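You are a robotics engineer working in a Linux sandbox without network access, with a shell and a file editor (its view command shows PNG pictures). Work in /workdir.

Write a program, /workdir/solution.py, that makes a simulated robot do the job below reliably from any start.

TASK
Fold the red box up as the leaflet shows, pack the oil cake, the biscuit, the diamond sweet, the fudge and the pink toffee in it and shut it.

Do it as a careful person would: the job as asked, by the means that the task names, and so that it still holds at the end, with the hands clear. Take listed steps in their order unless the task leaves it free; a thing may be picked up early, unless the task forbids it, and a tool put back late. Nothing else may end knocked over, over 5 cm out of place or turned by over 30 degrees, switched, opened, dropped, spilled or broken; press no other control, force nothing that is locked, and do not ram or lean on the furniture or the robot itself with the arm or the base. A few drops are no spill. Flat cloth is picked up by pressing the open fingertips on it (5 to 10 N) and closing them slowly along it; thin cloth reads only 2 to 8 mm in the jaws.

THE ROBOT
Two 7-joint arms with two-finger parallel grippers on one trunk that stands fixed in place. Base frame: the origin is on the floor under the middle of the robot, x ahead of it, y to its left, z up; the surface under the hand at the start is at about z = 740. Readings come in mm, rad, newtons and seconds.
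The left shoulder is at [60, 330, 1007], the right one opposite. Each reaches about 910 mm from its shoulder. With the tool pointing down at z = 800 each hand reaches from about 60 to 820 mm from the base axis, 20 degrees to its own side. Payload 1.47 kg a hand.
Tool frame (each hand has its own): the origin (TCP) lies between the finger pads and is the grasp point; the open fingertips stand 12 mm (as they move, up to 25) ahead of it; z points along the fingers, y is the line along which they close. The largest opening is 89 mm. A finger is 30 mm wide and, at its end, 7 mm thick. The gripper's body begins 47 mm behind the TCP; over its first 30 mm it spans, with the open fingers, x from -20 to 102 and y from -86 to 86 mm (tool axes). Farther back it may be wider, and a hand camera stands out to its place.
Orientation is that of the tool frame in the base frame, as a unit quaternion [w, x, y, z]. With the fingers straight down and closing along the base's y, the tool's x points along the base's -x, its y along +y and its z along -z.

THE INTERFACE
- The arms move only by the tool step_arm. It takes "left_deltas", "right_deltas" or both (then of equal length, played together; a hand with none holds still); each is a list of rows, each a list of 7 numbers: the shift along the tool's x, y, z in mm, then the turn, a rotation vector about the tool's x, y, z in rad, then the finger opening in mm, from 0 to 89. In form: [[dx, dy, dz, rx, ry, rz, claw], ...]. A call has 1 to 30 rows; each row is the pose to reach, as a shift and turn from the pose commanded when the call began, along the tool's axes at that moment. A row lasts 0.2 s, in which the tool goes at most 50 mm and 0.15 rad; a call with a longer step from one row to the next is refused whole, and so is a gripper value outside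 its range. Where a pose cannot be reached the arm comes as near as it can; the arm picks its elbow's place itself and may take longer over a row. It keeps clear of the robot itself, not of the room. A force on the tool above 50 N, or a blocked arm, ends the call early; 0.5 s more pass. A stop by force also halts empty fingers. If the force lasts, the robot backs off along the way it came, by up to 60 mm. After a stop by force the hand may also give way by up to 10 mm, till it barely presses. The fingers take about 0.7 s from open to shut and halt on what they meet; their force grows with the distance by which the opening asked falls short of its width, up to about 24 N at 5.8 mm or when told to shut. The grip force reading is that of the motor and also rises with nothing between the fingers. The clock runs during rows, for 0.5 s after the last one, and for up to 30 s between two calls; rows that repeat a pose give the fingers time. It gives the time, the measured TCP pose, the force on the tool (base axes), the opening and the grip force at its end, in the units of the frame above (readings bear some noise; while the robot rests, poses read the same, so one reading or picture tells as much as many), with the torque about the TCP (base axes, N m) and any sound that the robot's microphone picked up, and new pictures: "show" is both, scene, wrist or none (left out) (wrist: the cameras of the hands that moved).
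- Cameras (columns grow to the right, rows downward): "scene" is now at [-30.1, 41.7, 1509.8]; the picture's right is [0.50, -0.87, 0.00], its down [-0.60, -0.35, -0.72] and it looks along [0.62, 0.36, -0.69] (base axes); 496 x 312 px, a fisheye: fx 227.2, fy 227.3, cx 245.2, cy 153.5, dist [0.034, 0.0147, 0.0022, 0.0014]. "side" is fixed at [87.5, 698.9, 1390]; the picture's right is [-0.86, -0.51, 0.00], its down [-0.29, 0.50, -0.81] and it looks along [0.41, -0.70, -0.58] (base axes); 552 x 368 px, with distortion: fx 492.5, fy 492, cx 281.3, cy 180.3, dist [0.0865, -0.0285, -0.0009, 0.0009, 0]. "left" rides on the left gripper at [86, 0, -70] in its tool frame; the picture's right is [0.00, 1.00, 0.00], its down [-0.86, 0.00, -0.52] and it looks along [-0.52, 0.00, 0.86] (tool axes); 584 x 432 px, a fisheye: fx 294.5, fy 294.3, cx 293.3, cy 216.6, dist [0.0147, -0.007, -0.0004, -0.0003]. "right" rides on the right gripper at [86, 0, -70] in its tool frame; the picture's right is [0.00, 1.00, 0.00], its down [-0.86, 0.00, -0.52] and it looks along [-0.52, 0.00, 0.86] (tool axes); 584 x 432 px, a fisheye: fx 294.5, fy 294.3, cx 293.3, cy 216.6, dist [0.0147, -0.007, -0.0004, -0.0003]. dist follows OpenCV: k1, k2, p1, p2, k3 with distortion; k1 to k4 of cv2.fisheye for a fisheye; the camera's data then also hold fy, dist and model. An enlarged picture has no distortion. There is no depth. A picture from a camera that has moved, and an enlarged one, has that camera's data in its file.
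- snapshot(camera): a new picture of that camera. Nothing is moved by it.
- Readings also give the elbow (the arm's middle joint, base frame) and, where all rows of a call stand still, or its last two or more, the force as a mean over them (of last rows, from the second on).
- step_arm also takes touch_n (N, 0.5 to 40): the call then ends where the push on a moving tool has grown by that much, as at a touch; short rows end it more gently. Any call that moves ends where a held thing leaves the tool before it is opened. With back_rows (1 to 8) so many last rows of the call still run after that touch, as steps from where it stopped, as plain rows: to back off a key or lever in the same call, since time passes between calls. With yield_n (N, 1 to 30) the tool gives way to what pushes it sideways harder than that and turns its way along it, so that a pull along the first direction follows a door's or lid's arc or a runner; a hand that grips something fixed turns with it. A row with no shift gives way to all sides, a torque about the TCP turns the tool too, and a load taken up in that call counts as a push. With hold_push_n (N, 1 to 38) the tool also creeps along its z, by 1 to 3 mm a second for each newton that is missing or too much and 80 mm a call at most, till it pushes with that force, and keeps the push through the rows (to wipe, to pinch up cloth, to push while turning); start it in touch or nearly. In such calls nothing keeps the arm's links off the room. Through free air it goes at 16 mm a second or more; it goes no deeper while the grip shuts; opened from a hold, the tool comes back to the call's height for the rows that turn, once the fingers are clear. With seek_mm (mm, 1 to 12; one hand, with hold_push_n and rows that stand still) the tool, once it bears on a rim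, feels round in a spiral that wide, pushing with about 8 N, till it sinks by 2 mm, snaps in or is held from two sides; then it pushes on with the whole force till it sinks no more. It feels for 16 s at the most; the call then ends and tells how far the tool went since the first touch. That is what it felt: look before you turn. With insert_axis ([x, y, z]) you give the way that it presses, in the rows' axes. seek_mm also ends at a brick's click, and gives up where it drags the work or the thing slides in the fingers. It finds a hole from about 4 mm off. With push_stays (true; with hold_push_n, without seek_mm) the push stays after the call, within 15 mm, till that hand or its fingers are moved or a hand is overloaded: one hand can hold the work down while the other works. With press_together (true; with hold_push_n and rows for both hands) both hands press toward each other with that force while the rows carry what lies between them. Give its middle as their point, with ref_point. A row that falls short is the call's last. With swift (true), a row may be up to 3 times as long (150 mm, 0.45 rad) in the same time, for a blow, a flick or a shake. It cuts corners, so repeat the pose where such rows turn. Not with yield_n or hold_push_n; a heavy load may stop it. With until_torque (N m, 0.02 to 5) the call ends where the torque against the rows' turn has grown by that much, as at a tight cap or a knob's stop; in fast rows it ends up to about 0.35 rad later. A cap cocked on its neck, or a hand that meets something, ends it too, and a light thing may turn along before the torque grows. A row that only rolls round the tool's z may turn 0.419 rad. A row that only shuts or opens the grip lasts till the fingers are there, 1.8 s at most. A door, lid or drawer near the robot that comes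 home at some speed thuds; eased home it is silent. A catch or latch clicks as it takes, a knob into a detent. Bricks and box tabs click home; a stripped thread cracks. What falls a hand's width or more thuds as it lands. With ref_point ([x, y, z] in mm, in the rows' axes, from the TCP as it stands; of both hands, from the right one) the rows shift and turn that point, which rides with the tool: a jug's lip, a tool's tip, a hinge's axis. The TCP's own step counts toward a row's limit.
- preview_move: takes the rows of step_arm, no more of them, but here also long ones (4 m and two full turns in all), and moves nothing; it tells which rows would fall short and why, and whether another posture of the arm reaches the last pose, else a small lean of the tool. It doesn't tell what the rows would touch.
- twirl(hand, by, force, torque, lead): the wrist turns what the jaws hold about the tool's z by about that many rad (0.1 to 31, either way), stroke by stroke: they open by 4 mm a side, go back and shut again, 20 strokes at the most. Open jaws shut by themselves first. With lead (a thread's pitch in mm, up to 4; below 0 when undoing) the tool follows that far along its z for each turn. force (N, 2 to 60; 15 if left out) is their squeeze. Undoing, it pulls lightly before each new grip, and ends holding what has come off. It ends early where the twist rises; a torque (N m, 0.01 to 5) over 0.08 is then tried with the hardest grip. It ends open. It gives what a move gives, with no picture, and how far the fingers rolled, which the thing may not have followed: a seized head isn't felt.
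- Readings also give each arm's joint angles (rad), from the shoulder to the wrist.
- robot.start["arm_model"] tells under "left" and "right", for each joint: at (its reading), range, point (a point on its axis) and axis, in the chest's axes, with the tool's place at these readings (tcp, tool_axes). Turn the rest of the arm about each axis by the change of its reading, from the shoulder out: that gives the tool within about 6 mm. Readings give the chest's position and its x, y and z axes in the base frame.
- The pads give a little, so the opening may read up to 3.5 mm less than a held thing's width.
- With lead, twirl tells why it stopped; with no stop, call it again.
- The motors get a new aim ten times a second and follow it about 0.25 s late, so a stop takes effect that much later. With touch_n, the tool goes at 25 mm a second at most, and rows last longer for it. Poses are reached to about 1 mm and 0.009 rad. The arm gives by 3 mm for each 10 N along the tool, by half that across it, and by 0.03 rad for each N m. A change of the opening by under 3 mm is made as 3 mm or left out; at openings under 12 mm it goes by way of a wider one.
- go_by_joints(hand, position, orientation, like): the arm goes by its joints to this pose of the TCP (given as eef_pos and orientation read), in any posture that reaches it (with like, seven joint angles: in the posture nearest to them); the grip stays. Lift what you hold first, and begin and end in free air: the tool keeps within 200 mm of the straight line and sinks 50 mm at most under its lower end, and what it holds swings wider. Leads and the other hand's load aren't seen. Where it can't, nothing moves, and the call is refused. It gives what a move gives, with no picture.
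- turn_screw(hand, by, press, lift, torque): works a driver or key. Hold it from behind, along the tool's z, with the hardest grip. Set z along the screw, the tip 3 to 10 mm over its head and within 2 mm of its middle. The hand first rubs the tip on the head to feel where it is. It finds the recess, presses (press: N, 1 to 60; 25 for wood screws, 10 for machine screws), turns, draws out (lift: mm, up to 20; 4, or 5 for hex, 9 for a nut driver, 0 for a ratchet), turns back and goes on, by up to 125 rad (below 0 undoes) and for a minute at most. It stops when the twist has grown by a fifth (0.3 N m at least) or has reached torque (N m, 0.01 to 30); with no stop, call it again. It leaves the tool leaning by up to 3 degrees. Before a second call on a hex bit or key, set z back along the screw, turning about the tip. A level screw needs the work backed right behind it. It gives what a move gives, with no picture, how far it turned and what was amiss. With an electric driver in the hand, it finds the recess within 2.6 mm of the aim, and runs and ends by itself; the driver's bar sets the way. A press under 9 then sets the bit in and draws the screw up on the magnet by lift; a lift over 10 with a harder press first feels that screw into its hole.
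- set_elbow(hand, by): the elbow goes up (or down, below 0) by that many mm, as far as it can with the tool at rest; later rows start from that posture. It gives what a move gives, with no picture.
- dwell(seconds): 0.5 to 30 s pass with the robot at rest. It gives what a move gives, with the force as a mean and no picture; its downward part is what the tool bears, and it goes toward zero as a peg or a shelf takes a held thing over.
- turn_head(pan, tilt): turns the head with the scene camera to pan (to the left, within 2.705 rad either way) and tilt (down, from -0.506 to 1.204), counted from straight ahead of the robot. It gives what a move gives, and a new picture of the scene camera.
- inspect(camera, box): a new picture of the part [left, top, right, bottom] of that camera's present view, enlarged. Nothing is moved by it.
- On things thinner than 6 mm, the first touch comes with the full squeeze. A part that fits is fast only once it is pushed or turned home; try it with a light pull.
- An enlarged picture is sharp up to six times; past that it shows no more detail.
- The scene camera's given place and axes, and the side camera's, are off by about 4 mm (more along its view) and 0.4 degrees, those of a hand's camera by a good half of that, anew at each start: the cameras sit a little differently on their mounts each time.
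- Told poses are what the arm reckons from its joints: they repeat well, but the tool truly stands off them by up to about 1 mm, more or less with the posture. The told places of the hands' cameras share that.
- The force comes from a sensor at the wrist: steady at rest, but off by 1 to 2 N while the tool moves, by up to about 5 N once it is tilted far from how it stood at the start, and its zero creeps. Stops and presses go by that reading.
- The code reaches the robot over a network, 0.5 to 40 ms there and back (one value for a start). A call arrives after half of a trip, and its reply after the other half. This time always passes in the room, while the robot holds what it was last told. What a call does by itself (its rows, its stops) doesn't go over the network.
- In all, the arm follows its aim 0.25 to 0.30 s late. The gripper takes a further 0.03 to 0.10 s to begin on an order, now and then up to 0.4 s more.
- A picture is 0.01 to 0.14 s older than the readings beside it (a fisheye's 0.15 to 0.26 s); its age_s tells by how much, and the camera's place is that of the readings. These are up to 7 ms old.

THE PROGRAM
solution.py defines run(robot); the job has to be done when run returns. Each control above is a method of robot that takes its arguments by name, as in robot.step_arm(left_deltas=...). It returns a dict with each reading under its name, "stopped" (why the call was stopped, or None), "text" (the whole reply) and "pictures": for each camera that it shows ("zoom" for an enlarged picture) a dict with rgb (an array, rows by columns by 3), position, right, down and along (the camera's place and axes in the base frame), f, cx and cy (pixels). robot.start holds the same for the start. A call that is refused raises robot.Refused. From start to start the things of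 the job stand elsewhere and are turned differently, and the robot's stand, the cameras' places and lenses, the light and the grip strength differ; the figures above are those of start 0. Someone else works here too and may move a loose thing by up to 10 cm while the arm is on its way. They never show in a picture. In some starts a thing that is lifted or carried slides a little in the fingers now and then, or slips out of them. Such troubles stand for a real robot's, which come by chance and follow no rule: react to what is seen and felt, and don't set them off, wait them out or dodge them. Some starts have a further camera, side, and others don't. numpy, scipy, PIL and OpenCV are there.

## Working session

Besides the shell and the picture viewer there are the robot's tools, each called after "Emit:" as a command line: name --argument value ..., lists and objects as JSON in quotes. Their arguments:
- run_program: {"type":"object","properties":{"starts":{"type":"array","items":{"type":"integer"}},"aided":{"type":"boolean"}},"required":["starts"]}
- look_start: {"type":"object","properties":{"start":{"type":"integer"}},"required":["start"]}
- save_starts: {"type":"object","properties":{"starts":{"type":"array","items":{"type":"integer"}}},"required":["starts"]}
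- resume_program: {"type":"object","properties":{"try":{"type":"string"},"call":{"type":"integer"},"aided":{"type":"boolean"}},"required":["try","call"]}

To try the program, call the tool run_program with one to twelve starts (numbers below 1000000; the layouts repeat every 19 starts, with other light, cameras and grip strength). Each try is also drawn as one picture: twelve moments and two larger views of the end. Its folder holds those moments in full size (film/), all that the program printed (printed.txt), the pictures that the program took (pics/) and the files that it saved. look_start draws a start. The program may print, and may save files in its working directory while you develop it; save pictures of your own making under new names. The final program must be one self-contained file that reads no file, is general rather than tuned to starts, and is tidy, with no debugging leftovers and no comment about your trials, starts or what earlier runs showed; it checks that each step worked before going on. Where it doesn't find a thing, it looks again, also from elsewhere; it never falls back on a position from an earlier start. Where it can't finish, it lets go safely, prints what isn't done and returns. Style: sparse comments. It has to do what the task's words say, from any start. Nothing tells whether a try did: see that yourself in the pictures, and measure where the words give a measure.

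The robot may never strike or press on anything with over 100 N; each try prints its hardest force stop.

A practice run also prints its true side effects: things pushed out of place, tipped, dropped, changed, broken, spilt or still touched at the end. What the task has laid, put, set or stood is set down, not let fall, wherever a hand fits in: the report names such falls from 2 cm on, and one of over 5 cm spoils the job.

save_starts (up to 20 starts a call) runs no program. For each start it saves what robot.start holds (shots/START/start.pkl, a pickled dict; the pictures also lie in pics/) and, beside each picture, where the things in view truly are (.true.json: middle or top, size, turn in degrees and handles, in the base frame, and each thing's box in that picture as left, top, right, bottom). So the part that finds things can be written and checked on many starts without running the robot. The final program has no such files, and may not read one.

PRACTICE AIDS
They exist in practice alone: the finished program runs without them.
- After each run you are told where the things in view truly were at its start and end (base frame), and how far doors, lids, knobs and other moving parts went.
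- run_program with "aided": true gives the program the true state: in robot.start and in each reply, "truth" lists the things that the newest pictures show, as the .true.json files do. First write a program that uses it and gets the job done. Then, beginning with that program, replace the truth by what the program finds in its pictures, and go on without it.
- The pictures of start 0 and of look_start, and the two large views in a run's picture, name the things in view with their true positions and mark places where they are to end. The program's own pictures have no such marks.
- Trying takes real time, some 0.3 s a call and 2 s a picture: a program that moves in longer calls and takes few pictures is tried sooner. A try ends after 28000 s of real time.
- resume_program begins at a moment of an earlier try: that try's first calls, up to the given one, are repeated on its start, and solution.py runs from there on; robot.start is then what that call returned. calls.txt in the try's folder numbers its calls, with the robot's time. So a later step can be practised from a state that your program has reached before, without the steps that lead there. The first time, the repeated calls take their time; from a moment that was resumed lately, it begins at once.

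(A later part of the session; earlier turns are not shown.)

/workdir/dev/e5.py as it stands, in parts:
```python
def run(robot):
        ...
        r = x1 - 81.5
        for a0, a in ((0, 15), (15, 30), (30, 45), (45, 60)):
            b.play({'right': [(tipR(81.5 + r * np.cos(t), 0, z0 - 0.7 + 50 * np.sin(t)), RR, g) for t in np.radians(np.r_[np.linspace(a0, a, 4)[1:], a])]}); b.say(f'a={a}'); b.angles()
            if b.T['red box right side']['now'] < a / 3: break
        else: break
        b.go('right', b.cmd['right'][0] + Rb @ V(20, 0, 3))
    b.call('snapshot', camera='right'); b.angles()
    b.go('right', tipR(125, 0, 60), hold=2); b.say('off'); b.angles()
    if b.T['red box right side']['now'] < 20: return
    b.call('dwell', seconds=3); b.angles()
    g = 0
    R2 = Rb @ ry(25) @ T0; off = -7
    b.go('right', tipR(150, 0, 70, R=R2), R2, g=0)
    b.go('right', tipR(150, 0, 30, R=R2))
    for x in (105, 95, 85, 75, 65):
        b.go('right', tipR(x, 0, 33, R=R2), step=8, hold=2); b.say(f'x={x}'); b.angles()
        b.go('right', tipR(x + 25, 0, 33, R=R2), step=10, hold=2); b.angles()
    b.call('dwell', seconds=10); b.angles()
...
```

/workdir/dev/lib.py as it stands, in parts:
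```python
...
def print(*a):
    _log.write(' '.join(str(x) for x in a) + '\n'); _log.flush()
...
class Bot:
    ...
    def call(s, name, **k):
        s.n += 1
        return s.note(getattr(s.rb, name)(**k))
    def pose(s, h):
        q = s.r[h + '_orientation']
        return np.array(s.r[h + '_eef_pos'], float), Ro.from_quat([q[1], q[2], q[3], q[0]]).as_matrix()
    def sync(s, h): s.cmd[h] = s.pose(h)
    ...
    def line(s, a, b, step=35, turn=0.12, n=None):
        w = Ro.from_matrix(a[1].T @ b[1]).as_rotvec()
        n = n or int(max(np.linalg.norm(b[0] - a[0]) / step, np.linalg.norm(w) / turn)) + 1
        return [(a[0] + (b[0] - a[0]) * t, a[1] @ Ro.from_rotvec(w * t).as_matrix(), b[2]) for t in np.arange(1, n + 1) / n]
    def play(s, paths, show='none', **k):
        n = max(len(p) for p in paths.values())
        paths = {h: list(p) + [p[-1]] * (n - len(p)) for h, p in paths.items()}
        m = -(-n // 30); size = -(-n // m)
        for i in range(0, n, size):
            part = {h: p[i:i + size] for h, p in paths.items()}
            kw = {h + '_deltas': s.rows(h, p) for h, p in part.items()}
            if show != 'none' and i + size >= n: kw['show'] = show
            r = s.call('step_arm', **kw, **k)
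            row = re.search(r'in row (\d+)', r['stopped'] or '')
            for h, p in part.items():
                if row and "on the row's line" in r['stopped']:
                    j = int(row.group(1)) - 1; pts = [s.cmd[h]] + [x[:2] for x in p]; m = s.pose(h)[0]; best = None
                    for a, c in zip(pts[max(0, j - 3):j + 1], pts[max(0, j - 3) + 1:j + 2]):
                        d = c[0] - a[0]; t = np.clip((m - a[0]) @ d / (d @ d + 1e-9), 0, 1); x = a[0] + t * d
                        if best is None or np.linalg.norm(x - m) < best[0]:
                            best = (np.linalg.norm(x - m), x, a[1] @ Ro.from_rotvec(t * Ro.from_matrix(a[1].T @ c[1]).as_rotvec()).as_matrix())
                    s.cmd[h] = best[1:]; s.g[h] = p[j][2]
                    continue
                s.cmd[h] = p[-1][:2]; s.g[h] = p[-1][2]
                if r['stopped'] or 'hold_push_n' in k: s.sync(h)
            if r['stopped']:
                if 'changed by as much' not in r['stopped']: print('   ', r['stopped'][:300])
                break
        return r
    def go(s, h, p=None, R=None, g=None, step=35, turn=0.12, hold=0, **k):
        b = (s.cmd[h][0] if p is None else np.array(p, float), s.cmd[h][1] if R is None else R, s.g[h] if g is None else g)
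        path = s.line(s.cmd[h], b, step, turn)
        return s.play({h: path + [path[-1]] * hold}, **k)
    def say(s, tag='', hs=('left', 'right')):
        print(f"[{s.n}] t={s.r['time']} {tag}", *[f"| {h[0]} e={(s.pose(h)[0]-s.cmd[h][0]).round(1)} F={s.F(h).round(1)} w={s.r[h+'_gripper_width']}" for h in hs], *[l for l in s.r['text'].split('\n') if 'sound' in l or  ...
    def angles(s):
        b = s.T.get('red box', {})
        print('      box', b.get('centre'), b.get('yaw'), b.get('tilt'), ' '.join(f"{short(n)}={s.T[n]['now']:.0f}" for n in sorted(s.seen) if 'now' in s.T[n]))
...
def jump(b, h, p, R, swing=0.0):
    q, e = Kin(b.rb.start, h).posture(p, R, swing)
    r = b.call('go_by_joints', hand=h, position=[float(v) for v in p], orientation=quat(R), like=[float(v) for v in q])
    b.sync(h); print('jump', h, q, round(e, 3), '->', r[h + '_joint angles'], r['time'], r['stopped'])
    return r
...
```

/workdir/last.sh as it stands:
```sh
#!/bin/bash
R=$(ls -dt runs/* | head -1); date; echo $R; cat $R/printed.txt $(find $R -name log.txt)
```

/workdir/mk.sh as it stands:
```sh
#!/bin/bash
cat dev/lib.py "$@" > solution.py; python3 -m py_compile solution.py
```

View /workdir/v/a.png

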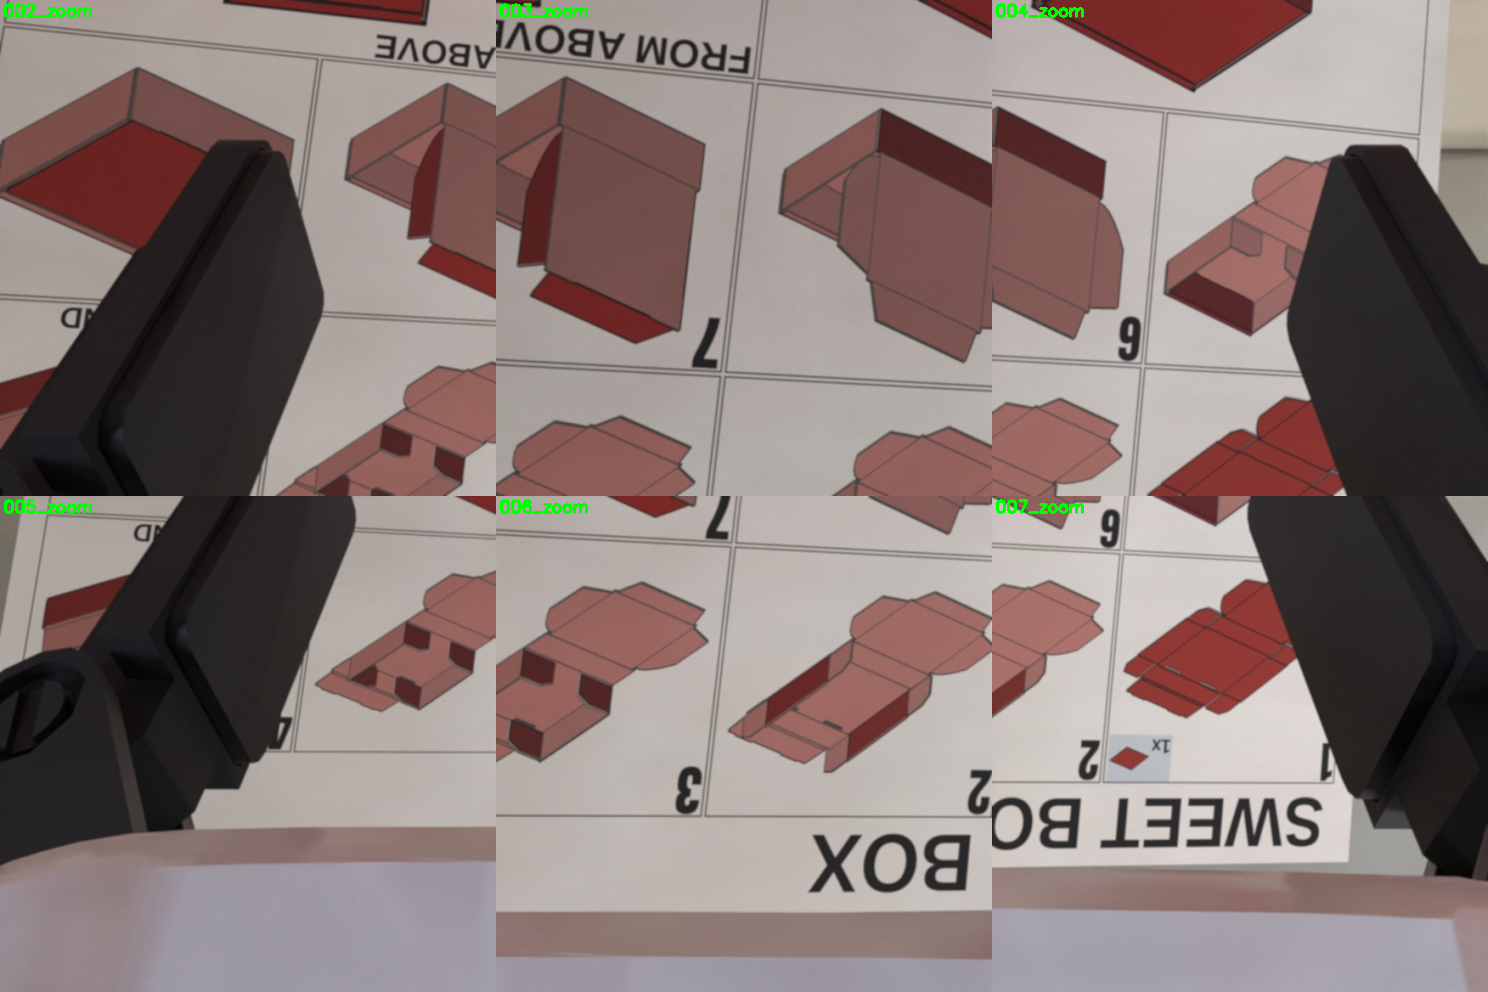

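```bash
cd /workdir && python3 -c "import matplotlib; print(matplotlib.__version__)"; cat > geo.py <<'EOF'
import numpy as np, cv2
from scipy.spatial import cKDTree
from scipy.spatial.transform import Rotation as Ro
def rx(a): return Ro.from_euler('x', a, degrees=True).as_matrix()
def ry(a): return Ro.from_euler('y', a, degrees=True).as_matrix()
def rz(a): return Ro.from_euler('z', a, degrees=True).as_matrix()
def V(*a): return np.array(a, float)
def reach(g): return float(np.interp(g, [0, 15, 30, 50, 70, 89], [24.7, 25.1, 25.0, 22.8, 18.8, 12.2]))
def boxpts(x0,x1,y0,y1,z0,z1,s=2.5):
    ax=[np.linspace(a,b,max(2,int(abs(b-a)/s)+1)) for a,b in ((x0,x1),(y0,y1),(z0,z1))]
    G=np.stack(np.meshgrid(*ax,indexing='ij'),-1); m=np.ones(G.shape[:3],bool); m[1:-1,1:-1,1:-1]=False
    return G[m]
def rod(a,b,r,hx,s=2.5):
    out=[]
    for t in np.linspace(0,1,int(np.linalg.norm(np.subtract(b,a))/s)+2):
        c=np.add(a,t*np.subtract(b,a))
        for an in np.arange(8)*np.pi/4:
            for x in np.linspace(-hx,hx,5): out.append((x,c[0]+r*np.cos(an),c[1]+r*np.sin(an)))
    return np.array(out)
_c={}
def gripper(g):
    g=round(g)
    if g in _c: return _c[g]
    r=reach(g); h=g/2; P={}
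    ky=np.interp(g,[0,50,89],[46,68,80]); kz=np.interp(g,[0,50,89],[-42,-50,-65])
    f=np.vstack([boxpts(-15,15,h,h+7,r-8,r,1.5),boxpts(-15,15,h,h+13,r-37,r-8,1.5)])
    k=np.vstack([rod((h+10,r-43),(h+10,r-40),6,13),rod((h+10,r-43),(ky,kz),6,7),rod((ky,kz),(35,-80),6,7),rod((h+10,r-43),(20,-52),5,13)])
    P['f+']=f; P['f-']=f*V(1,-1,1); P['k+']=k; P['k-']=k*V(1,-1,1)
    P['body']=np.vstack([boxpts(-24,24,-51,51,-80,-46,4),boxpts(-32,32,-51,51,-120,-80,4),boxpts(-38,38,-45,45,-250,-120,5),boxpts(-56,-33,-17,17,-118,-80,4)])
    P['cam']=np.vstack([boxpts(72,108,-18,18,-98,-62,4),boxpts(36,80,-6,6,-125,-90,4)])
    _c[g]=P; return P
def place(p,R,g): return {k:v@R.T+p for k,v in gripper(g).items()}
def dist(A,B,lim=25):
    out={}
    for kb,vb in B.items():
        t=cKDTree(vb)
        for ka,va in A.items():
            d=t.query(va,distance_upper_bound=lim)[0].min()
            if d<lim: out[ka+'/'+kb]=round(float(d),1)
    return out
POLY={'base':[(-81.5,-81.5),(81.5,-81.5),(81.5,81.5),(-81.5,81.5)],
 'RS':[(81.5,-78.5),(131.5,-78.5),(131.5,78.5),(81.5,78.5)],
 'RBE':[(85.5,78),(130,78),(130,115),(121,136),(85.5,136)],
 'BW':[(-81.5,81.5),(81.5,81.5),(81.5,131.5),(-81.5,131.5)],
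 'L':[(-77,131.5),(77,131.5),(77,285),(-77,285)],
 'RW':[(77,137),(100,150),(118,183),(118,261),(77,277)],
 'TF':[(-71,285),(71,285),(60,326),(-60,326)],
 'FW':[(-81.5,-81.5),(81.5,-81.5),(81.5,-131.2),(-81.5,-131.2)],
 'WT':[(-79,-131.2),(79,-131.2),(79,-138),(-79,-138)],
 'IW':[(-79,-138),(79,-138),(76,-186),(-76,-186)]}
POLY['RFE']=[(x,-y) for x,y in POLY['RBE']]
for a,b in (('LS','RS'),('LBE','RBE'),('LFE','RFE'),('LW','RW')): POLY[a]=[(-x,y) for x,y in POLY[b]]
HINGE={'RS':('base',(81.5,0),(0,-1)),'LS':('base',(-81.5,0),(0,1)),'RBE':('RS',(0,78),(1,0)),'LBE':('LS',(0,78),(1,0)),'RFE':('RS',(0,-78),(-1,0)),'LFE':('LS',(0,-78),(-1,0)),
 'BW':('base',(0,81.5),(1,0)),'L':('BW',(0,131.5),(1,0)),'TF':('L',(0,285),(1,0)),'RW':('L',(77,0),(0,-1)),'LW':('L',(-77,0),(0,1)),
 'FW':('base',(0,-81.5),(-1,0)),'WT':('FW',(0,-131.2),(-1,0)),'IW':('WT',(0,-138),(-1,0))}
def frame(n,A):
    if n=='base': return np.eye(3),np.zeros(3)
    par,pt,ax=HINGE[n]; R0,t0=frame(par,A); pt=V(*pt,1.5); R=Ro.from_rotvec(V(*ax,0)*np.radians(A.get(n,0))).as_matrix()
    return R0@R,R0@(pt-R@pt)+t0
_p={}
def panels(A):
    out={}
    for n,poly in POLY.items():
        if n not in _p:
            q=np.array(poly,np.float32); lo,hi=q.min(0),q.max(0)
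            G=np.stack(np.meshgrid(np.linspace(lo[0],hi[0],int((hi[0]-lo[0])/2)+1),np.linspace(lo[1],hi[1],int((hi[1]-lo[1])/2)+1)),-1).reshape(-1,2)
            G=G[[cv2.pointPolygonTest(q,(float(a),float(b)),False)>=0 for a,b in G]]
            _p[n]=np.vstack([np.c_[G,0*G[:,0]],np.c_[G,0*G[:,0]+3]])
        R,t=frame(n,A); out[n]=_p[n]@R.T+t
    return out
def low(G): return min((v[:,2].min().round(1),k) for k,v in G.items())
def draw(scenes,views=('xz',),s=1.5,lim=((-200,200),(-220,200),(-10,260)),cols=3,path='v/b.png'):
    ims=[]
    for sc in scenes:
        for vw in views:
            i,j=['xyz'.index(c) for c in vw]; W=int((lim[i][1]-lim[i][0])*s); H=int((lim[j][1]-lim[j][0])*s); im=np.full((H,W,3),255,np.uint8)
            if j==2: im[int(lim[2][1]*s):]=200
            for G,col in zip(sc,((40,40,220),(200,100,0),(0,150,0))):
                for v in G.values():
                    u=((v[:,i]-lim[i][0])*s).astype(int); w=((lim[j][1]-v[:,j])*s).astype(int); m=(u>=0)&(u<W)&(w>=0)&(w<H); im[w[m],u[m]]=col
            im[0]=0; im[:,0]=0; ims.append(im)
    H=max(i.shape[0] for i in ims); W=max(i.shape[1] for i in ims); ims=[np.pad(i,((0,H-i.shape[0]),(0,W-i.shape[1]),(0,0))) for i in ims]
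    while len(ims)%cols: ims.append(ims[0]*0)
    cv2.imwrite(path,np.vstack([np.hstack(ims[k:k+cols]) for k in range(0,len(ims),cols)]))
EOF
cat > /tmp/t.py <<'EOF'
import sys; sys.path.insert(0,'/workdir')
from geo import *
T0 = np.array([[0, 1, 0], [1, 0, 0], [0, 0, -1.]])
def pad(x,z,tilt,g=50):
    R=ry(tilt)@T0; return V(x,0,z)-R@V(0,g/2,reach(g)),R,g
for name,RL,xl,gl in (('e6',ry(-15)@T0,-20,0),('e5',ry(-30)@rz(90)@T0,20,70),('n',ry(-30)@rz(90)@T0,0,70),('n2',ry(-20)@rz(90)@T0,0,70)):
    L=place(V(xl,0,0)-RL[:,2]*reach(gl),RL,gl); print(name,RL[:,0],low(L))
    for a in ((121,0,4),(112,14,13),(112,30,4),(100,38,4),(100,38,4,30)):
        print('  ',a,dist(L,place(*pad(*a)),40))
EOF
python3 /tmp/t.py; cat runs/010_start1/log.txt
```

```text
e6 [0. 1. 0.] (np.float64(-1.8), 'f-')
   (121, 0, 4) {'k+/k-': 14.4, 'body/k-': 16.5, 'k+/body': 37.2, 'body/body': 39.5}
   (112, 14, 13) {'k+/k-': 29.7, 'body/k-': 26.5}
   (112, 30, 4) {'k+/f-': 39.3, 'k+/k-': 19.9, 'body/k-': 14.4, 'k+/body': 37.5, 'body/body': 34.8}
   (100, 38, 4) {'k+/f-': 26.6, 'body/f-': 28.9, 'k+/k-': 13.8, 'body/k-': 5.2, 'k+/body': 31.3, 'body/body': 25.3}
   (100, 38, 4, 30) {'k+/k-': 28.6, 'body/k-': 22.3, 'body/body': 35.5}
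e5 [-8.66025404e-01  2.22044605e-16 -5.00000000e-01] (np.float64(-7.5), 'f+')
   (121, 0, 4) {'f+/f-': 32.9, 'f-/f-': 32.9, 'k+/k-': 34.2, 'k-/k-': 34.2, 'body/k-': 21.6, 'body/body': 33.6}
   (112, 14, 13) {'f+/f-': 36.0, 'f-/f-': 36.0, 'body/k-': 14.3, 'body/body': 36.9}
   (112, 30, 4) {'f+/f-': 37.7, 'f-/f-': 37.7, 'body/k-': 1.3, 'body/body': 22.5}
   (100, 38, 4) {'f+/f-': 32.4, 'f-/f-': 32.4, 'k+/f-': 35.8, 'k-/f-': 35.8, 'body/f-': 30.5, 'body/k-': 0.5, 'body/body': 10.0}
   (100, 38, 4, 30) {'body/k-': 6.1, 'body/body': 20.0}
n [-8.66025404e-01  2.22044605e-16 -5.00000000e-01] (np.float64(-7.5), 'f+')
   (121, 0, 4) {}
   (112, 14, 13) {'body/k-': 33.4}
   (112, 30, 4) {'body/k-': 19.6}
   (100, 38, 4) {'body/k-': 8.2, 'body/body': 29.9}
   (100, 38, 4, 30) {'body/k-': 26.0}
n2 [-9.39692621e-01  2.22044605e-16 -3.42020143e-01] (np.float64(-5.1), 'f+')
   (121, 0, 4) {'body/k-': 28.8, 'body/body': 33.8}
   (112, 14, 13) {'body/k-': 13.9, 'body/body': 36.9}
   (112, 30, 4) {'body/k-': 1.7, 'body/body': 22.7}
   (100, 38, 4) {'body/f-': 38.5, 'body/k-': 0.4, 'body/body': 10.2}
   (100, 38, 4, 30) {'body/k-': 7.0, 'body/body': 20.3}
jump right [ 0.19  0.01 -0.    2.43 -0.    0.7   0.2 ] 0.0 -> [0.021, 0.012, 0.164, 2.431, -0.002, 0.703, 0.204] 3.9 None
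jump left [0.65 0.34 0.05 2.04 0.33 0.62 0.42] 0.0 -> [0.656, 0.344, 0.037, 2.035, 0.335, 0.627, 0.415] 8.1 None
      box [466.0, -104.0, 741.0] -91.0 0 BW=-0 FW=-0 LBE=0 LFE=-0 LS=-0 RBE=0 RFE=-0 RS=-0 WT=-0
[5] t=11.0 left touch | l e=[ 0.1  0.6 -0. ] F=[0.2 0.  1.1] w=0.0 | r e=[ 0.   0.  -0.1] F=[0.1 0.4 0. ] w=88.9
[6] t=12.7 left press | l e=[0. 0. 0.] F=[-5.1  5.3 19.9] w=0.0 | r e=[-0.4  0.1  0.2] F=[0.1 0.3 0.1] w=88.9
      box [468.0, -106.0, 741.0] -91.0 0 BW=0 FW=0 LBE=0 LFE=0 LS=0 RBE=0 RFE=-0 RS=0 WT=-0
[8] t=15.9 touch | r e=[-0.8 -0.4 -0. ] F=[0.4 0.2 0. ] w=50.0
z0 1.1116278106950404
[9] t=18.2 edge | l e=[0.8 0.8 0.1] F=[-4.8  7.2 24. ] w=0.0 | r e=[-0.1 -9.2 -0.4] F=[  0.8 -15.5   1.5] w=52.9
    stopped in row 5 (left hand): the force on the tool passed its limit at 50 N (the readings are from after the stop); the commanded pose is now the measured one
[10] t=19.7 lift | l e=[1.4 1.9 1.5] F=[-0.3  1.4  3.7] w=0.0 | r e=[0. 0. 0.] F=[ 0.6 -0.8  0.2] w=50.0
      box [470.0, -99.0, 741.0] -92.0 0 BW=0 FW=0 LBE=0 LFE=0 LS=0 RBE=0 RFE=0 RS=0 WT=-0Traceback (most recent call last):
  File "<string>", line 1, in <module>
    import matplotlib; print(matplotlib.__version__)
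    ^^^^^^^^^^^^^^^^^
ModuleNotFoundError: No module named 'matplotlib'
```

```bash
cd /workdir && cat > dev/e8.py <<'EOF'
def run(robot):
    b = Bot(robot)
    c = V(466.4, -104, 740); Rb = rz(-91.0)
    B = lambda *p: c + Rb @ V(*p)
    T0 = np.array([[0, 1, 0], [1, 0, 0], [0, 0, -1.]])
    RL = Rb @ ry(-30) @ rz(90) @ T0
    jump(b, 'right', B(150, 0, 100), Rb @ T0)
    jump(b, 'left', B(-40, 0, 100), RL)
    b.call('snapshot', camera='side'); b.angles()
    tipL = lambda *p: B(*p) - RL[:, 2] * reach(70)
    b.go('left', tipL(-5, 0, 25), RL, g=70)
    b.go('left', tipL(-5, 0, 0), step=4, touch_n=2); b.say('left touch')
    r = b.go('left', hold=5, hold_push_n=25, push_stays=True); b.say('left press'); b.angles()
    def pad(x, z, tilt, g=34):
        R = Rb @ ry(tilt) @ T0
        return B(x, 0, z) - R @ V(0, g / 2, reach(g)), R, g
    b.go('right', *pad(139, 10, 4), hold=2)
    b.go('right', *pad(139, -5, 4), step=3, touch_n=2); b.say('touch', ['right'])
    z0 = b.cmd['right'][0][2] - pad(139, 0, 4)[0][2]; print('z0', z0)
    b.play({'right': [pad(x, z0 - .7, 4) for x in (137, 134, 131, 129, 127, 125, 123.5, 123.5)]}); b.say('edge')
    r = 123.5 - 81.5
    def arc(a): t = np.radians(a); return pad(81.5 + r * np.cos(t) - 2 * np.sin(t), z0 - .7 + (r + 3) * np.sin(t), 4)
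    for a0, a in ((0, 20), (20, 40), (40, 60)):
        b.play({'right': [arc(t) for t in np.linspace(a0, a, 5)[1:]]}); b.say(f'a={a}'); b.angles()
    b.play({'right': [pad(*a) for a in ((112, 42, 6), (122, 40, 10), (134, 34, 15), (140, 22, 20), (138, 11, 20), (138, 11, 20))]}); b.say('back'); b.angles()
    def ramp(th, d, tilt=20):
        t = np.radians(th); u = np.radians(tilt)
        return pad(81.5 + 50 * np.cos(t) + 1.5 * np.sin(t) - d * np.sin(u), 1.5 + 50 * np.sin(t) - d * np.cos(u), tilt)
    b.play({'right': [ramp(th, d) for th, d in ((25, 12), (32, 12), (40, 13), (48, 14), (56, 16), (63, 19), (68, 24), (70, 30))]}); b.say('ramp'); b.angles()
    def grip(th, g=0, rho=20):
        R = Rb @ ry(90 - th) @ T0; t = np.radians(th)
        return B(81.5 + rho * np.cos(t), 0, 1.5 + rho * np.sin(t)) - R @ V(0, 0, reach(g)), R, g
    p = ramp(70, 30); x, z = (Rb.T @ (p[0] + p[1] @ V(0, 17, reach(34)) - c))[[0, 2]]
    b.play({'right': [pad(x, z, 20, 24), pad(x, z, 20, 14), grip(70, 4), grip(70), grip(70), grip(70)]}); b.say('grip'); b.angles()
    b.call('snapshot', camera='right')
    b.go('left', tipL(-15, 0, 60)); b.go('left', tipL(-220, 0, 160)); b.call('snapshot', camera='side'); b.angles()
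    th = 70
    for top in (90, 110, 125, 140, 140):
        n = int((top - th) / 7.5) + 1
        b.play({'right': [grip(t) for t in np.linspace(th, top, n + 1)[1:]] + [grip(top)] * 2}); b.say(f'top {top}', ['right']); print(b.r['right_wrist_torque']); b.angles()
        th = top - 38
        b.play({'right': [grip(t) for t in np.linspace(top, th, 7)[1:]] + [grip(th)]}); b.angles()
        b.go('right', *grip(th, 24), hold=3); b.angles()
        b.go('right', *grip(th, 0), hold=3)
    b.go('right', *grip(th, 24), hold=3)
    b.go('right', B(80, 0, 120)); b.call('dwell', seconds=10); b.angles()
    b.call('snapshot', camera='right')
EOF
./mk.sh dev/e8.py
```

```text
(no output)
```

Emit:
run_program --starts '[1]' --aided true

```text
start 1: the program ran to its end; ended at 83 s after 43 calls; force stops 1, the hardest at 50 N; side effects: none; picture: runs/012_start1/film.png
truly, at the start (base frame, mm): red box middle [466.0, -104.0, 741.0], turned -91.0 degrees; oil cake middle [642.0, 264.0, 762.0], turned 102.0 degrees; red box inside top [468.0, -104.0, 743.0], turned -91.0 degrees; biscuit middle [617.0, 185.0, 756.0], turned 102.0 degrees; diamond sweet middle [562.0, 247.0, 756.0], turned 110.0 degrees; fudge middle [536.0, 168.0, 758.0], turned -174.0 degrees; pink toffee middle [482.0, 230.0, 757.0], turned 95.0 degrees; red box back wall middle [573.0, -106.0, 741.0], turned to -0.0 degrees (shut 90.0, open 0.0); red box left back ear middle [574.0, 1.0, 741.0], turned to 0.0 degrees (shut 90.0, open 0.0); red box left side middle [468.0, 3.0, 741.0], turned to -0.0 degrees (shut 90.0, open 0.0); cotton wick middle [445.0, 352.0, 757.0], turned 90.0 degrees; cotton wick middle [395.0, 352.0, 757.0], turned 90.0 degrees; cotton wick middle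 [495.0, 352.0, 757.0], turned 90.0 degrees; red box right back ear middle [570.0, -212.0, 741.0], turned to 0.0 degrees (shut 90.0, open 0.0); red box right side middle [464.0, -210.0, 741.0], turned to -0.0 degrees (shut 90.0, open 0.0); red box lid middle [674.0, -108.0, 741.0], turned to 0.0 degrees (shut 90.0, open 0.0)
truly, at the end (base frame, mm): red box middle [468.0, -96.0, 741.0], turned -91.0 degrees; oil cake middle [642.0, 264.0, 762.0], turned 102.0 degrees; red box inside top [470.0, -96.0, 743.0], turned -91.0 degrees; biscuit middle [617.0, 185.0, 756.0], turned 102.0 degrees; diamond sweet middle [562.0, 247.0, 756.0], turned 110.0 degrees; fudge middle [536.0, 168.0, 758.0], turned -174.0 degrees; pink toffee middle [482.0, 230.0, 757.0], turned 95.0 degrees; red box right side middle [466.0, -203.0, 742.0], turned to 0.7 degrees (shut 90.0, open 0.0); red box right front ear middle [358.0, -201.0, 742.0], turned to 0.0 degrees (shut 90.0, open 0.0); red box right back ear middle [572.0, -205.0, 742.0], turned to 0.2 degrees (shut 90.0, open 0.0); red box front wall middle [361.0, -94.0, 742.0], turned to 0.1 degrees (shut 90.0, open 0.0); red box back wall middle [575.0, -99.0, 741.0], turned to 0.0 degrees (shut 90.0, open 0.0); red box wall top middle [333.0, -94.0, 742.0], turned to -0.0 degrees (shut 90.0, open 0.0); red box left side middle [470.0, 10.0, 742.0], turned to 0.1 degrees (shut 90.0, open 0.0); leaf-lined board middle [569.0, 212.0, 744.0], turned 102.0 degrees; red box inner wall middle [305.0, -93.0, 742.0], turned to -0.0 degrees (shut 90.0, open 0.0)
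truly, parts that move: red box back wall turns from 90 (shut) to 0 (open) degrees: -0 at the start, -0 to -0 on the way, 0 at the end; red box left back ear turns from 90 (shut) to 0 (open) degrees: 0 at the start, 0 to 0.2 on the way, 0.2 at the end; red box left side turns from 90 (shut) to 0 (open) degrees: -0 at the start, -0 to 0.1 on the way, 0.1 at the end; red box right back ear turns from 90 (shut) to 0 (open) degrees: 0 at the start, 0 to 0.2 on the way, 0.2 at the end; red box right side turns from 90 (shut) to 0 (open) degrees: -0 at the start, -0 to 0.7 on the way, 0.7 at the end; red box lid turns from 90 (shut) to 0 (open) degrees: 0 at the start, 0 to 0 on the way, 0 at the end; red box right front ear turns from 90 (shut) to 0 (open) degrees: -0 at the start, -0 to -0 on the way, 0 at the end; red box front wall turns from 90 (shut) to 0 (open) degrees: -0 at the start, -0 to 0.1 on the way, 0.1 at the end
```

```bash
cd /workdir && ./last.sh
```

```text
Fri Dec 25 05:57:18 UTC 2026
runs/012_start1
jump right [ 0.19  0.01 -0.    2.43 -0.    0.7   0.2 ] 0.0 -> [0.019, 0.01, 0.166, 2.435, 0.0, 0.698, 0.204] 3.9 None
jump left [0.58 0.35 0.11 2.09 0.82 0.51 1.55] 0.0 -> [0.576, 0.347, 0.119, 2.091, 0.817, 0.513, 1.546] 9.3 None
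      box [466.0, -104.0, 741.0] -91.0 0 BW=-0 FW=-0 LBE=0 LFE=-0 LS=-0 RBE=0 RFE=-0 RS=-0 WT=-0
[5] t=12.2 left touch | l e=[ 0.9  0.4 -0. ] F=[0.  0.4 0.5] w=69.8 | r e=[0.2 0.2 0.2] F=[0.3 0.2 0. ] w=88.9
    stopped in row 6 (left hand): the force on the tool passed its limit at 50 N (the readings are from after the stop); the commanded pose is now the measured one
[6] t=13.8 left press | l e=[0. 0. 0.] F=[-1.9  4.6 13.2] w=70.6 | r e=[0.2 0.2 0.2] F=[ 0.3  0.3 -0. ] w=88.9
      box [468.0, -110.0, 741.0] -91.0 0 BW=0 FW=0 LBE=0 LFE=0 LS=0 RBE=0 RFE=0 RS=0 WT=-0
[8] t=16.8 touch | r e=[-0.1  0.3 -0. ] F=[ 0.2 -0.2  0.6] w=33.5
z0 1.0139668722063107
[9] t=19.0 edge | l e=[0.  0.2 0.4] F=[0.2 1.3 2.3] w=69.8 | r e=[ 0.3 -0.8  0.5] F=[ 0.5 -2.7  2.6] w=34.6
[10] t=20.3 a=20 | l e=[-0.1 -0.1  0.4] F=[0.  0.5 2. ] w=69.8 | r e=[ 0.3  0.1 -0.2] F=[ 0.3  0.2 -0.2] w=33.5
      box [468.0, -96.0, 741.0] -91.0 0 BW=-0 FW=0 LBE=0 LFE=0 LS=0 RBE=0 RFE=0 RS=1 WT=-0
[11] t=21.7 a=40 | l e=[ 0.  -0.1  0.4] F=[-0.4  0.4  2.2] w=69.8 | r e=[-0.4  0.4  0.1] F=[0.3 0.2 0. ] w=33.5
      box [468.0, -96.0, 741.0] -91.0 0 BW=-0 FW=0 LBE=0 LFE=0 LS=0 RBE=0 RFE=0 RS=1 WT=-0
[12] t=23.0 a=60 | l e=[ 0.  -0.1  0.4] F=[-0.5  0.5  1.8] w=69.8 | r e=[-0.1  0.   0.3] F=[0.4 0.  0.2] w=33.5
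      box [468.0, -96.0, 741.0] -91.0 0 BW=-0 FW=0 LBE=0 LFE=0 LS=0 RBE=0 RFE=0 RS=1 WT=-0
[13] t=24.8 back | l e=[ 0.  -0.1  0.4] F=[-0.4  0.5  1.9] w=69.8 | r e=[-0.4  0.  -0.8] F=[ 0.1  0.1 -0.1] w=33.5
      box [468.0, -96.0, 741.0] -91.0 0 BW=0 FW=0 LBE=0 LFE=0 LS=0 RBE=0 RFE=0 RS=1 WT=-0
[14] t=26.9 ramp | l e=[ 0.  -0.1  0.4] F=[-0.5  0.4  1.8] w=69.8 | r e=[-0.1  0.4 -0.1] F=[ 0.3  0.2 -0.2] w=33.5
      box [468.0, -96.0, 741.0] -91.0 0 BW=0 FW=0 LBE=0 LFE=0 LS=0 RBE=0 RFE=0 RS=1 WT=-0
[15] t=29.0 grip | l e=[ 0.  -0.1  0.4] F=[-0.2  0.4  2. ] w=69.8 | r e=[-0.1  0.9 -0.3] F=[ 0.2  0.4 -0.2] w=0.0
      box [468.0, -96.0, 741.0] -91.0 0 BW=0 FW=0 LBE=0 LFE=0 LS=0 RBE=0 RFE=0 RS=1 WT=-0
      box [468.0, -96.0, 741.0] -91.0 0 BW=0 FW=0 IW=-0 LS=0 RBE=0 RFE=0 RS=1 WT=-0
[20] t=33.5 top 90 | r e=[-0.2  0.3  0.4] F=[ 0.1  0.1 -0.1] w=0.0
[-0.06, 0.03, 0.0]
      box [468.0, -96.0, 741.0] -91.0 0 BW=0 FW=0 IW=-0 LS=0 RBE=0 RFE=0 RS=1 WT=-0
      box [468.0, -96.0, 741.0] -91.0 0 BW=0 FW=0 IW=-0 LS=0 RBE=0 RFE=0 RS=1 WT=-0
      box [468.0, -96.0, 741.0] -91.0 0 BW=0 FW=0 IW=-0 LS=0 RBE=0 RFE=0 RS=1 WT=-0
[24] t=41.3 top 110 | r e=[ 0.4  0.7 -0.2] F=[ 0.3  0.1 -0.1] w=0.0
[-0.06, 0.02, -0.01]
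      box [468.0, -96.0, 741.0] -91.0 0 BW=0 FW=0 IW=-0 LFE=0 LS=0 RBE=0 RFE=0 RS=1 WT=-0
      box [468.0, -96.0, 741.0] -91.0 0 BW=0 FW=0 IW=-0 LS=0 RBE=0 RFE=0 RS=1 WT=-0
      box [468.0, -96.0, 741.0] -91.0 0 BW=0 FW=0 IW=-0 LS=0 RBE=0 RFE=0 RS=1 WT=-0
[28] t=49.0 top 125 | r e=[ 0.4  0.3 -0.1] F=[0.2 0.1 0.2] w=0.0
[-0.01, 0.01, -0.01]
      box [468.0, -96.0, 741.0] -91.0 0 BW=0 FW=0 IW=-0 LFE=0 LS=0 RBE=0 RFE=0 RS=1 WT=-0
      box [468.0, -96.0, 741.0] -91.0 0 BW=0 FW=0 IW=-0 LS=0 RBE=0 RFE=0 RS=1 WT=-0
      box [468.0, -96.0, 741.0] -91.0 0 BW=0 FW=0 IW=-0 LS=0 RBE=0 RFE=0 RS=1 WT=-0
[32] t=56.8 top 140 | r e=[ 0.  -0.  -0.4] F=[0.2 0.3 0. ] w=0.0
[-0.07, 0.04, -0.05]
      box [468.0, -96.0, 741.0] -91.0 0 BW=0 FW=0 IW=-0 LFE=0 LS=0 RBE=0 RFE=0 RS=1 WT=-0
      box [468.0, -96.0, 741.0] -91.0 0 BW=0 FW=0 IW=-0 LS=0 RBE=0 RFE=0 RS=1 WT=-0
      box [468.0, -96.0, 741.0] -91.0 0 BW=0 FW=0 IW=-0 LS=0 RBE=0 RFE=0 RS=1 WT=-0
[36] t=64.0 top 140 | r e=[ 0.1  0.7 -0.1] F=[0.3 0.3 0.1] w=0.0
[-0.03, 0.01, -0.02]
      box [468.0, -96.0, 741.0] -91.0 0 BW=0 FW=0 IW=-0 LFE=0 LS=0 RBE=0 RFE=0 RS=1 WT=-0
      box [468.0, -96.0, 741.0] -91.0 0 BW=0 FW=0 IW=-0 LS=0 RBE=0 RFE=0 RS=1 WT=-0
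      box [468.0, -96.0, 741.0] -91.0 0 BW=0 FW=0 IW=-0 LS=0 RBE=0 RFE=0 RS=1 WT=-0
      box [468.0, -96.0, 741.0] -91.0 0 BW=0 FW=0 IW=-0 LS=0 RBE=0 RFE=0 RS=1 WT=-0
```

```bash
cd /workdir && head -8 runs/012_start1/calls.txt | cut -c1-200; cat > dev/e9.py <<'EOF'
def run(robot):
    b = Bot(robot)
    p0, RL = b.cmd['left']; b.g['left'] = 70
    def rep(tag):
        print(tag, (b.pose('left')[0] - p0).round(1), b.r['left_force'], b.r.get('left_mean force'), b.r['stopped'], b.r['time']); 
    for d in (2, 4, 6):
        b.play({'left': [(p0 - V(0, 0, d), RL, 70)] * 8}); rep(f'd={d}')
        if d == 4: print(b.r['text'])
        b.call('dwell', seconds=1); rep('  dwell')
        b.play({'left': [(p0 - V(0, 0, d), RL, 70)] * 4}); rep('  again')
        b.play({'left': [(p0 + V(0, 0, 5), RL, 70)] * 3}); rep('  up')
    b.call('snapshot', camera='side'); b.angles()
EOF
./mk.sh dev/e9.py
```

```text
1 3.9 s go_by_joints
2 9.3 s go_by_joints
3 9.4 s snapshot
4 10.5 s step_arm
5 12.2 s step_arm
6 13.8 s step_arm
7 15.2 s step_arm
8 16.8 s step_arm
```

Emit:
resume_program --try "012_start1" --call 5 --aided true

```text
start 1: the program ran to its end; ended at 31 s after 13 calls; force stops 0; side effects: none; picture: runs/013_start1/film.png
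truly, at the start (base frame, mm): red box middle [466.0, -104.0, 741.0], turned -91.0 degrees; oil cake middle [642.0, 264.0, 762.0], turned 102.0 degrees; red box inside top [468.0, -104.0, 743.0], turned -91.0 degrees; biscuit middle [617.0, 185.0, 756.0], turned 102.0 degrees; diamond sweet middle [562.0, 247.0, 756.0], turned 110.0 degrees; fudge middle [536.0, 168.0, 758.0], turned -174.0 degrees; pink toffee middle [482.0, 230.0, 757.0], turned 95.0 degrees; red box back wall middle [573.0, -106.0, 741.0], turned to -0.0 degrees (shut 90.0, open 0.0); red box left back ear middle [574.0, 1.0, 741.0], turned to 0.0 degrees (shut 90.0, open 0.0); red box left side middle [468.0, 3.0, 741.0], turned to -0.0 degrees (shut 90.0, open 0.0); cotton wick middle [445.0, 352.0, 757.0], turned 90.0 degrees; cotton wick middle [395.0, 352.0, 757.0], turned 90.0 degrees; cotton wick middle [495.0, 352.0, 757.0], turned 90.0 degrees; red box right back ear middle [570.0, -212.0, 741.0], turned to 0.0 degrees (shut 90.0, open 0.0); red box right side middle [464.0, -210.0, 741.0], turned to -0.0 degrees (shut 90.0, open 0.0); red box lid middle [674.0, -108.0, 741.0], turned to 0.0 degrees (shut 90.0, open 0.0)
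truly, at the end (base frame, mm): red box middle [466.0, -104.0, 741.0], turned -91.0 degrees; oil cake middle [642.0, 264.0, 762.0], turned 102.0 degrees; red box inside top [468.0, -104.0, 743.0], turned -91.0 degrees; biscuit middle [617.0, 185.0, 756.0], turned 102.0 degrees; diamond sweet middle [562.0, 247.0, 756.0], turned 110.0 degrees; fudge middle [536.0, 168.0, 758.0], turned -174.0 degrees; pink toffee middle [482.0, 230.0, 757.0], turned 95.0 degrees; red box left side middle [468.0, 2.0, 742.0], turned to 0.0 degrees (shut 90.0, open 0.0); red box right side middle [465.0, -211.0, 742.0], turned to 0.0 degrees (shut 90.0, open 0.0); red box front wall middle [360.0, -103.0, 742.0], turned to 0.0 degrees (shut 90.0, open 0.0); red box back wall middle [573.0, -106.0, 741.0], turned to 0.0 degrees (shut 90.0, open 0.0); red box wall top middle [331.0, -102.0, 742.0], turned to -0.0 degrees (shut 90.0, open 0.0); red box left back ear middle [574.0, 0.0, 742.0], turned to 0.0 degrees (shut 90.0, open 0.0); red box left front ear middle [361.0, 4.0, 742.0], turned to 0.0 degrees (shut 90.0, open 0.0); red box right back ear middle [571.0, -213.0, 742.0], turned to 0.0 degrees (shut 90.0, open 0.0); red box right front ear middle [357.0, -209.0, 742.0], turned to 0.0 degrees (shut 90.0, open 0.0)
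truly, parts that move: red box back wall turns from 90 (shut) to 0 (open) degrees: -0 at the start, -0 to -0 on the way, 0 at the end; red box left back ear turns from 90 (shut) to 0 (open) degrees: 0 at the start, 0 to 0 on the way, 0 at the end; red box left side turns from 90 (shut) to 0 (open) degrees: -0 at the start, -0 to -0 on the way, 0 at the end; red box right back ear turns from 90 (shut) to 0 (open) degrees: 0 at the start, 0 to 0 on the way, 0 at the end; red box right side turns from 90 (shut) to 0 (open) degrees: -0 at the start, -0 to -0 on the way, 0 at the end; red box lid turns from 90 (shut) to 0 (open) degrees: 0 at the start, 0 to 0 on the way, 0 at the end; red box right front ear turns from 90 (shut) to 0 (open) degrees: -0 at the start, -0 to -0 on the way, 0 at the end; red box front wall turns from 90 (shut) to 0 (open) degrees: -0 at the start, -0 to -0 on the way, 0 at the end
```

```bash
cd /workdir && ./last.sh
```

```text
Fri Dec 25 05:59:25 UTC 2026
runs/013_start1
d=2 [-0.6 -0.7 -0.2] [-0.3, 1.2, 3.5] [-0.24, 1.13, 3.61] None 14.4
  dwell [-0.6 -0.7 -0.2] [-0.3, 1.2, 3.6] [-0.23, 1.1, 3.64] None 15.9
  again [-0.6 -0.7 -0.2] [-0.3, 0.9, 3.6] [-0.23, 1.14, 3.66] None 17.2
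  up [-1.  -0.5  5.1] [0.0, 0.1, 0.1] [0.03, 0.07, 0.25] None 18.4
d=4 [-0.5 -0.9 -0.4] [-1.3, 1.1, 7.1] [-1.43, 1.17, 6.87] None 20.5
time: 20.5
left_eef_pos: [467.1, -90.0, 766.3]
left_orientation: [0.183, 0.688, 0.678, -0.184]
left_force: [-1.3, 1.1, 7.1]
left_mean force: [-1.43, 1.17, 6.87]
left_wrist_torque: [0.05, 0.07, 0.01]
left_gripper_width: 70.6
left_grasp_force: 1.8
left_joint angles: [0.572, 0.562, 0.19, 2.009, 0.929, 0.367, 1.431]
left_elbow: [222.2, 212.9, 1228.0]
right_eef_pos: [463.2, -253.8, 840.3]
right_orientation: [-0.001, 1.0, -0.009, -0.001]
right_force: [0.3, 0.2, -0.2]
right_mean force: [0.34, 0.28, -0.05]
right_wrist_torque: [-0.04, 0.04, 0.0]
right_gripper_width: 88.9
right_grasp_force: 0.1
right_joint angles: [0.021, 0.01, 0.166, 2.433, 0.0, 0.7, 0.204]
right_elbow: [115.1, -320.1, 1299.0]
left joints allow a turn about the tool's z of: [5.934, -1.745]
chest position: [-0.0, 0.1, 1006.9]
chest axes: [[1.0, 0.0, 0.0001], [0.0, 1.0, 0.0], [-0.0001, 0.0, 1.0]]
head pan, tilt: [0.504, 1.201]
  dwell [-0.5 -0.9 -0.4] [-1.4, 1.1, 7.0] [-1.39, 1.02, 6.99] None 22.1
  again [-0.5 -0.9 -0.4] [-1.4, 0.9, 7.0] [-1.36, 1.02, 6.98] None 23.4
  up [-1.   0.2  4.5] [0.1, 0.1, 0.5] [-0.16, 0.16, 0.33] None 24.6
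d=6 [-0.2 -0.5 -0.7] [-1.9, 1.8, 9.4] [-1.83, 1.95, 9.28] None 26.7
  dwell [-0.1 -0.5 -0.7] [-1.8, 1.7, 9.2] [-1.71, 1.86, 9.35] None 28.2
  again [-0.1 -0.6 -0.7] [-1.7, 1.7, 9.6] [-1.68, 1.8, 9.35] None 29.6
    stopped in row 3 (left hand): the held thing left the tool; the commanded pose is now the measured one
  up [-0.8  0.4  4.3] [0.0, 0.3, 0.2] [-0.14, 0.17, 0.34] stopped in row 3 (left hand): the held thing left the tool; the commanded pose is now the measured one 30.5
      box [466.0, -104.0, 741.0] -91.0 0 BW=0 FW=0 LBE=0 LFE=0 LS=0 RBE=0 RFE=0 RS=0 WT=-0
```

```bash
cd /workdir && python3 - <<'EOF'
s=open('dev/lib.py').read()
s=s.replace("""            if r['stopped']:
                if 'changed by as much' not in r['stopped']: print('   ', r['stopped'][:300])
                break""","""            if r['stopped'] and 'left the tool' in r['stopped']:
                j = i + int(row.group(1)) - 1 if row else i + size - 1; print('    (left the tool)')
                for h in ('left', 'right'): s.sync(h)
                return s.play({h: s.line(s.cmd[h], p[min(j, n - 1)]) + p[j + 1:] for h, p in paths.items()}, show, **k)
            if r['stopped']:
                if 'changed by as much' not in r['stopped']: print('   ', r['stopped'][:300])
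                break""")
open('dev/lib.py','w').write(s)
s=open('dev/e8.py').read()
a=s.index("    jump(b, 'right'"); e=s.index("    def pad(")
s=s[:a]+"""    tipL = lambda *p: B(*p) - RL[:, 2] * reach(70)
    p0 = b.cmd['left'][0]; b.g['left'] = 70; b.call('snapshot', camera='side')
    b.go('left', p0 - V(0, 0, 16), RL, step=4, hold=3); b.say('left press'); b.angles()
"""+s[e:]
s=s.replace("    b.play({'right': [pad(*a) for a in ((112, 42","    if b.T['red box right side']['now'] < 20: return\n    b.play({'right': [pad(*a) for a in ((112, 42")
open('dev/e8b.py','w').write(s)
EOF
./mk.sh dev/e8b.py
```

```text
(no output)
```

Emit:
resume_program --try "012_start1" --call 5 --aided true

```text
start 1: the program ran to its end; ended at 24 s after 8 calls; force stops 0; side effects: sweet box is still touched; picture: runs/014_start1/film.png
truly, at the start (base frame, mm): red box middle [466.0, -104.0, 741.0], turned -91.0 degrees; oil cake middle [642.0, 264.0, 762.0], turned 102.0 degrees; red box inside top [468.0, -104.0, 743.0], turned -91.0 degrees; biscuit middle [617.0, 185.0, 756.0], turned 102.0 degrees; diamond sweet middle [562.0, 247.0, 756.0], turned 110.0 degrees; fudge middle [536.0, 168.0, 758.0], turned -174.0 degrees; pink toffee middle [482.0, 230.0, 757.0], turned 95.0 degrees; red box back wall middle [573.0, -106.0, 741.0], turned to -0.0 degrees (shut 90.0, open 0.0); red box left back ear middle [574.0, 1.0, 741.0], turned to 0.0 degrees (shut 90.0, open 0.0); red box left side middle [468.0, 3.0, 741.0], turned to -0.0 degrees (shut 90.0, open 0.0); cotton wick middle [445.0, 352.0, 757.0], turned 90.0 degrees; cotton wick middle [395.0, 352.0, 757.0], turned 90.0 degrees; cotton wick middle [495.0, 352.0, 757.0], turned 90.0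 degrees; red box right back ear middle [570.0, -212.0, 741.0], turned to 0.0 degrees (shut 90.0, open 0.0); red box right side middle [464.0, -210.0, 741.0], turned to -0.0 degrees (shut 90.0, open 0.0); red box lid middle [674.0, -108.0, 741.0], turned to 0.0 degrees (shut 90.0, open 0.0)
truly, at the end (base frame, mm): red box middle [467.0, -98.0, 741.0], turned -92.0 degrees; oil cake middle [642.0, 264.0, 762.0], turned 102.0 degrees; red box inside top [469.0, -98.0, 743.0], turned -92.0 degrees; biscuit middle [617.0, 185.0, 756.0], turned 102.0 degrees; diamond sweet middle [562.0, 247.0, 756.0], turned 110.0 degrees; fudge middle [536.0, 168.0, 758.0], turned -174.0 degrees; pink toffee middle [482.0, 230.0, 757.0], turned 95.0 degrees; red box right side middle [464.0, -205.0, 742.0], turned to 0.6 degrees (shut 90.0, open 0.0); red box left side middle [470.0, 8.0, 742.0], turned to 0.0 degrees (shut 90.0, open 0.0); red box back wall middle [574.0, -101.0, 741.0], turned to 0.0 degrees (shut 90.0, open 0.0); red box front wall middle [360.0, -96.0, 742.0], turned to 0.0 degrees (shut 90.0, open 0.0); red box right back ear middle [570.0, -208.0, 742.0], turned to 0.0 degrees (shut 90.0, open 0.0); red box right front ear middle [357.0, -202.0, 742.0], turned to 0.0 degrees (shut 90.0, open 0.0); red box wall top middle [332.0, -95.0, 742.0], turned to -0.0 degrees (shut 90.0, open 0.0); red box left back ear middle [576.0, 5.0, 742.0], turned to 0.0 degrees (shut 90.0, open 0.0); red box left front ear middle [362.0, 11.0, 742.0], turned to 0.0 degrees (shut 90.0, open 0.0)
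truly, parts that move: red box back wall turns from 90 (shut) to 0 (open) degrees: -0 at the start, -0 to -0 on the way, 0 at the end; red box left back ear turns from 90 (shut) to 0 (open) degrees: 0 at the start, 0 to 0 on the way, 0 at the end; red box left side turns from 90 (shut) to 0 (open) degrees: -0 at the start, -0 to -0 on the way, 0 at the end; red box right back ear turns from 90 (shut) to 0 (open) degrees: 0 at the start, 0 to 0 on the way, 0 at the end; red box right side turns from 90 (shut) to 0 (open) degrees: -0 at the start, -0 to 0.6 on the way, 0.6 at the end; red box lid turns from 90 (shut) to 0 (open) degrees: 0 at the start, 0 to 0 on the way, 0 at the end; red box right front ear turns from 90 (shut) to 0 (open) degrees: -0 at the start, -0 to -0 on the way, 0 at the end; red box front wall turns from 90 (shut) to 0 (open) degrees: -0 at the start, -0 to -0 on the way, 0 at the end
```

```bash
cd /workdir && ./last.sh
```

```text
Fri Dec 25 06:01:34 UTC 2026
runs/014_start1
[2] t=14.4 left press | l e=[ 0.8 -1.3 14.1] F=[-4.8  5.3 23.8] w=74.2 | r e=[-0.4  0.2  0.3] F=[ 0.4  0.3 -0.1] w=88.9
      box [466.0, -104.0, 741.0] -91.0 0 BW=0 FW=0 LBE=0 LFE=0 LS=0 RBE=0 RFE=0 RS=0 WT=-0
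[4] t=17.4 touch | r e=[-0.4  0.5 -0. ] F=[-0.3 -0.3  1. ] w=33.5
z0 1.1139668721903035
[5] t=19.5 edge | l e=[ 1.7 -0.7 15.9] F=[-0.1  2.1  4.1] w=70.6 | r e=[ 0.6 -1.9  0.5] F=[ 0.4 -4.2  2.5] w=34.6
[6] t=20.9 a=20 | l e=[ 1.6 -0.9 15.9] F=[-0.1  1.6  4. ] w=70.6 | r e=[-0.1  0.6 -0.1] F=[ 0.   0.2 -0.2] w=33.5
      box [467.0, -98.0, 741.0] -92.0 0 BW=0 FW=0 LBE=0 LFE=0 LS=0 RBE=0 RFE=0 RS=1 WT=-0
[7] t=22.2 a=40 | l e=[ 1.6 -1.  15.9] F=[-0.2  1.5  4. ] w=70.6 | r e=[-0.1 -0.2 -0.1] F=[ 0.1  0.  -0.1] w=33.5
      box [467.0, -98.0, 741.0] -92.0 0 BW=0 FW=0 LBE=0 LFE=0 LS=0 RBE=0 RFE=0 RS=1 WT=-0
[8] t=23.6 a=60 | l e=[ 1.6 -1.  15.9] F=[0.1 1.2 3.8] w=70.6 | r e=[-0.1  0.4 -0.2] F=[ 0.4  0.2 -0.1] w=33.5
      box [467.0, -98.0, 741.0] -92.0 0 BW=0 FW=0 LBE=0 LFE=0 LS=0 RBE=0 RFE=0 RS=1 WT=-0
```

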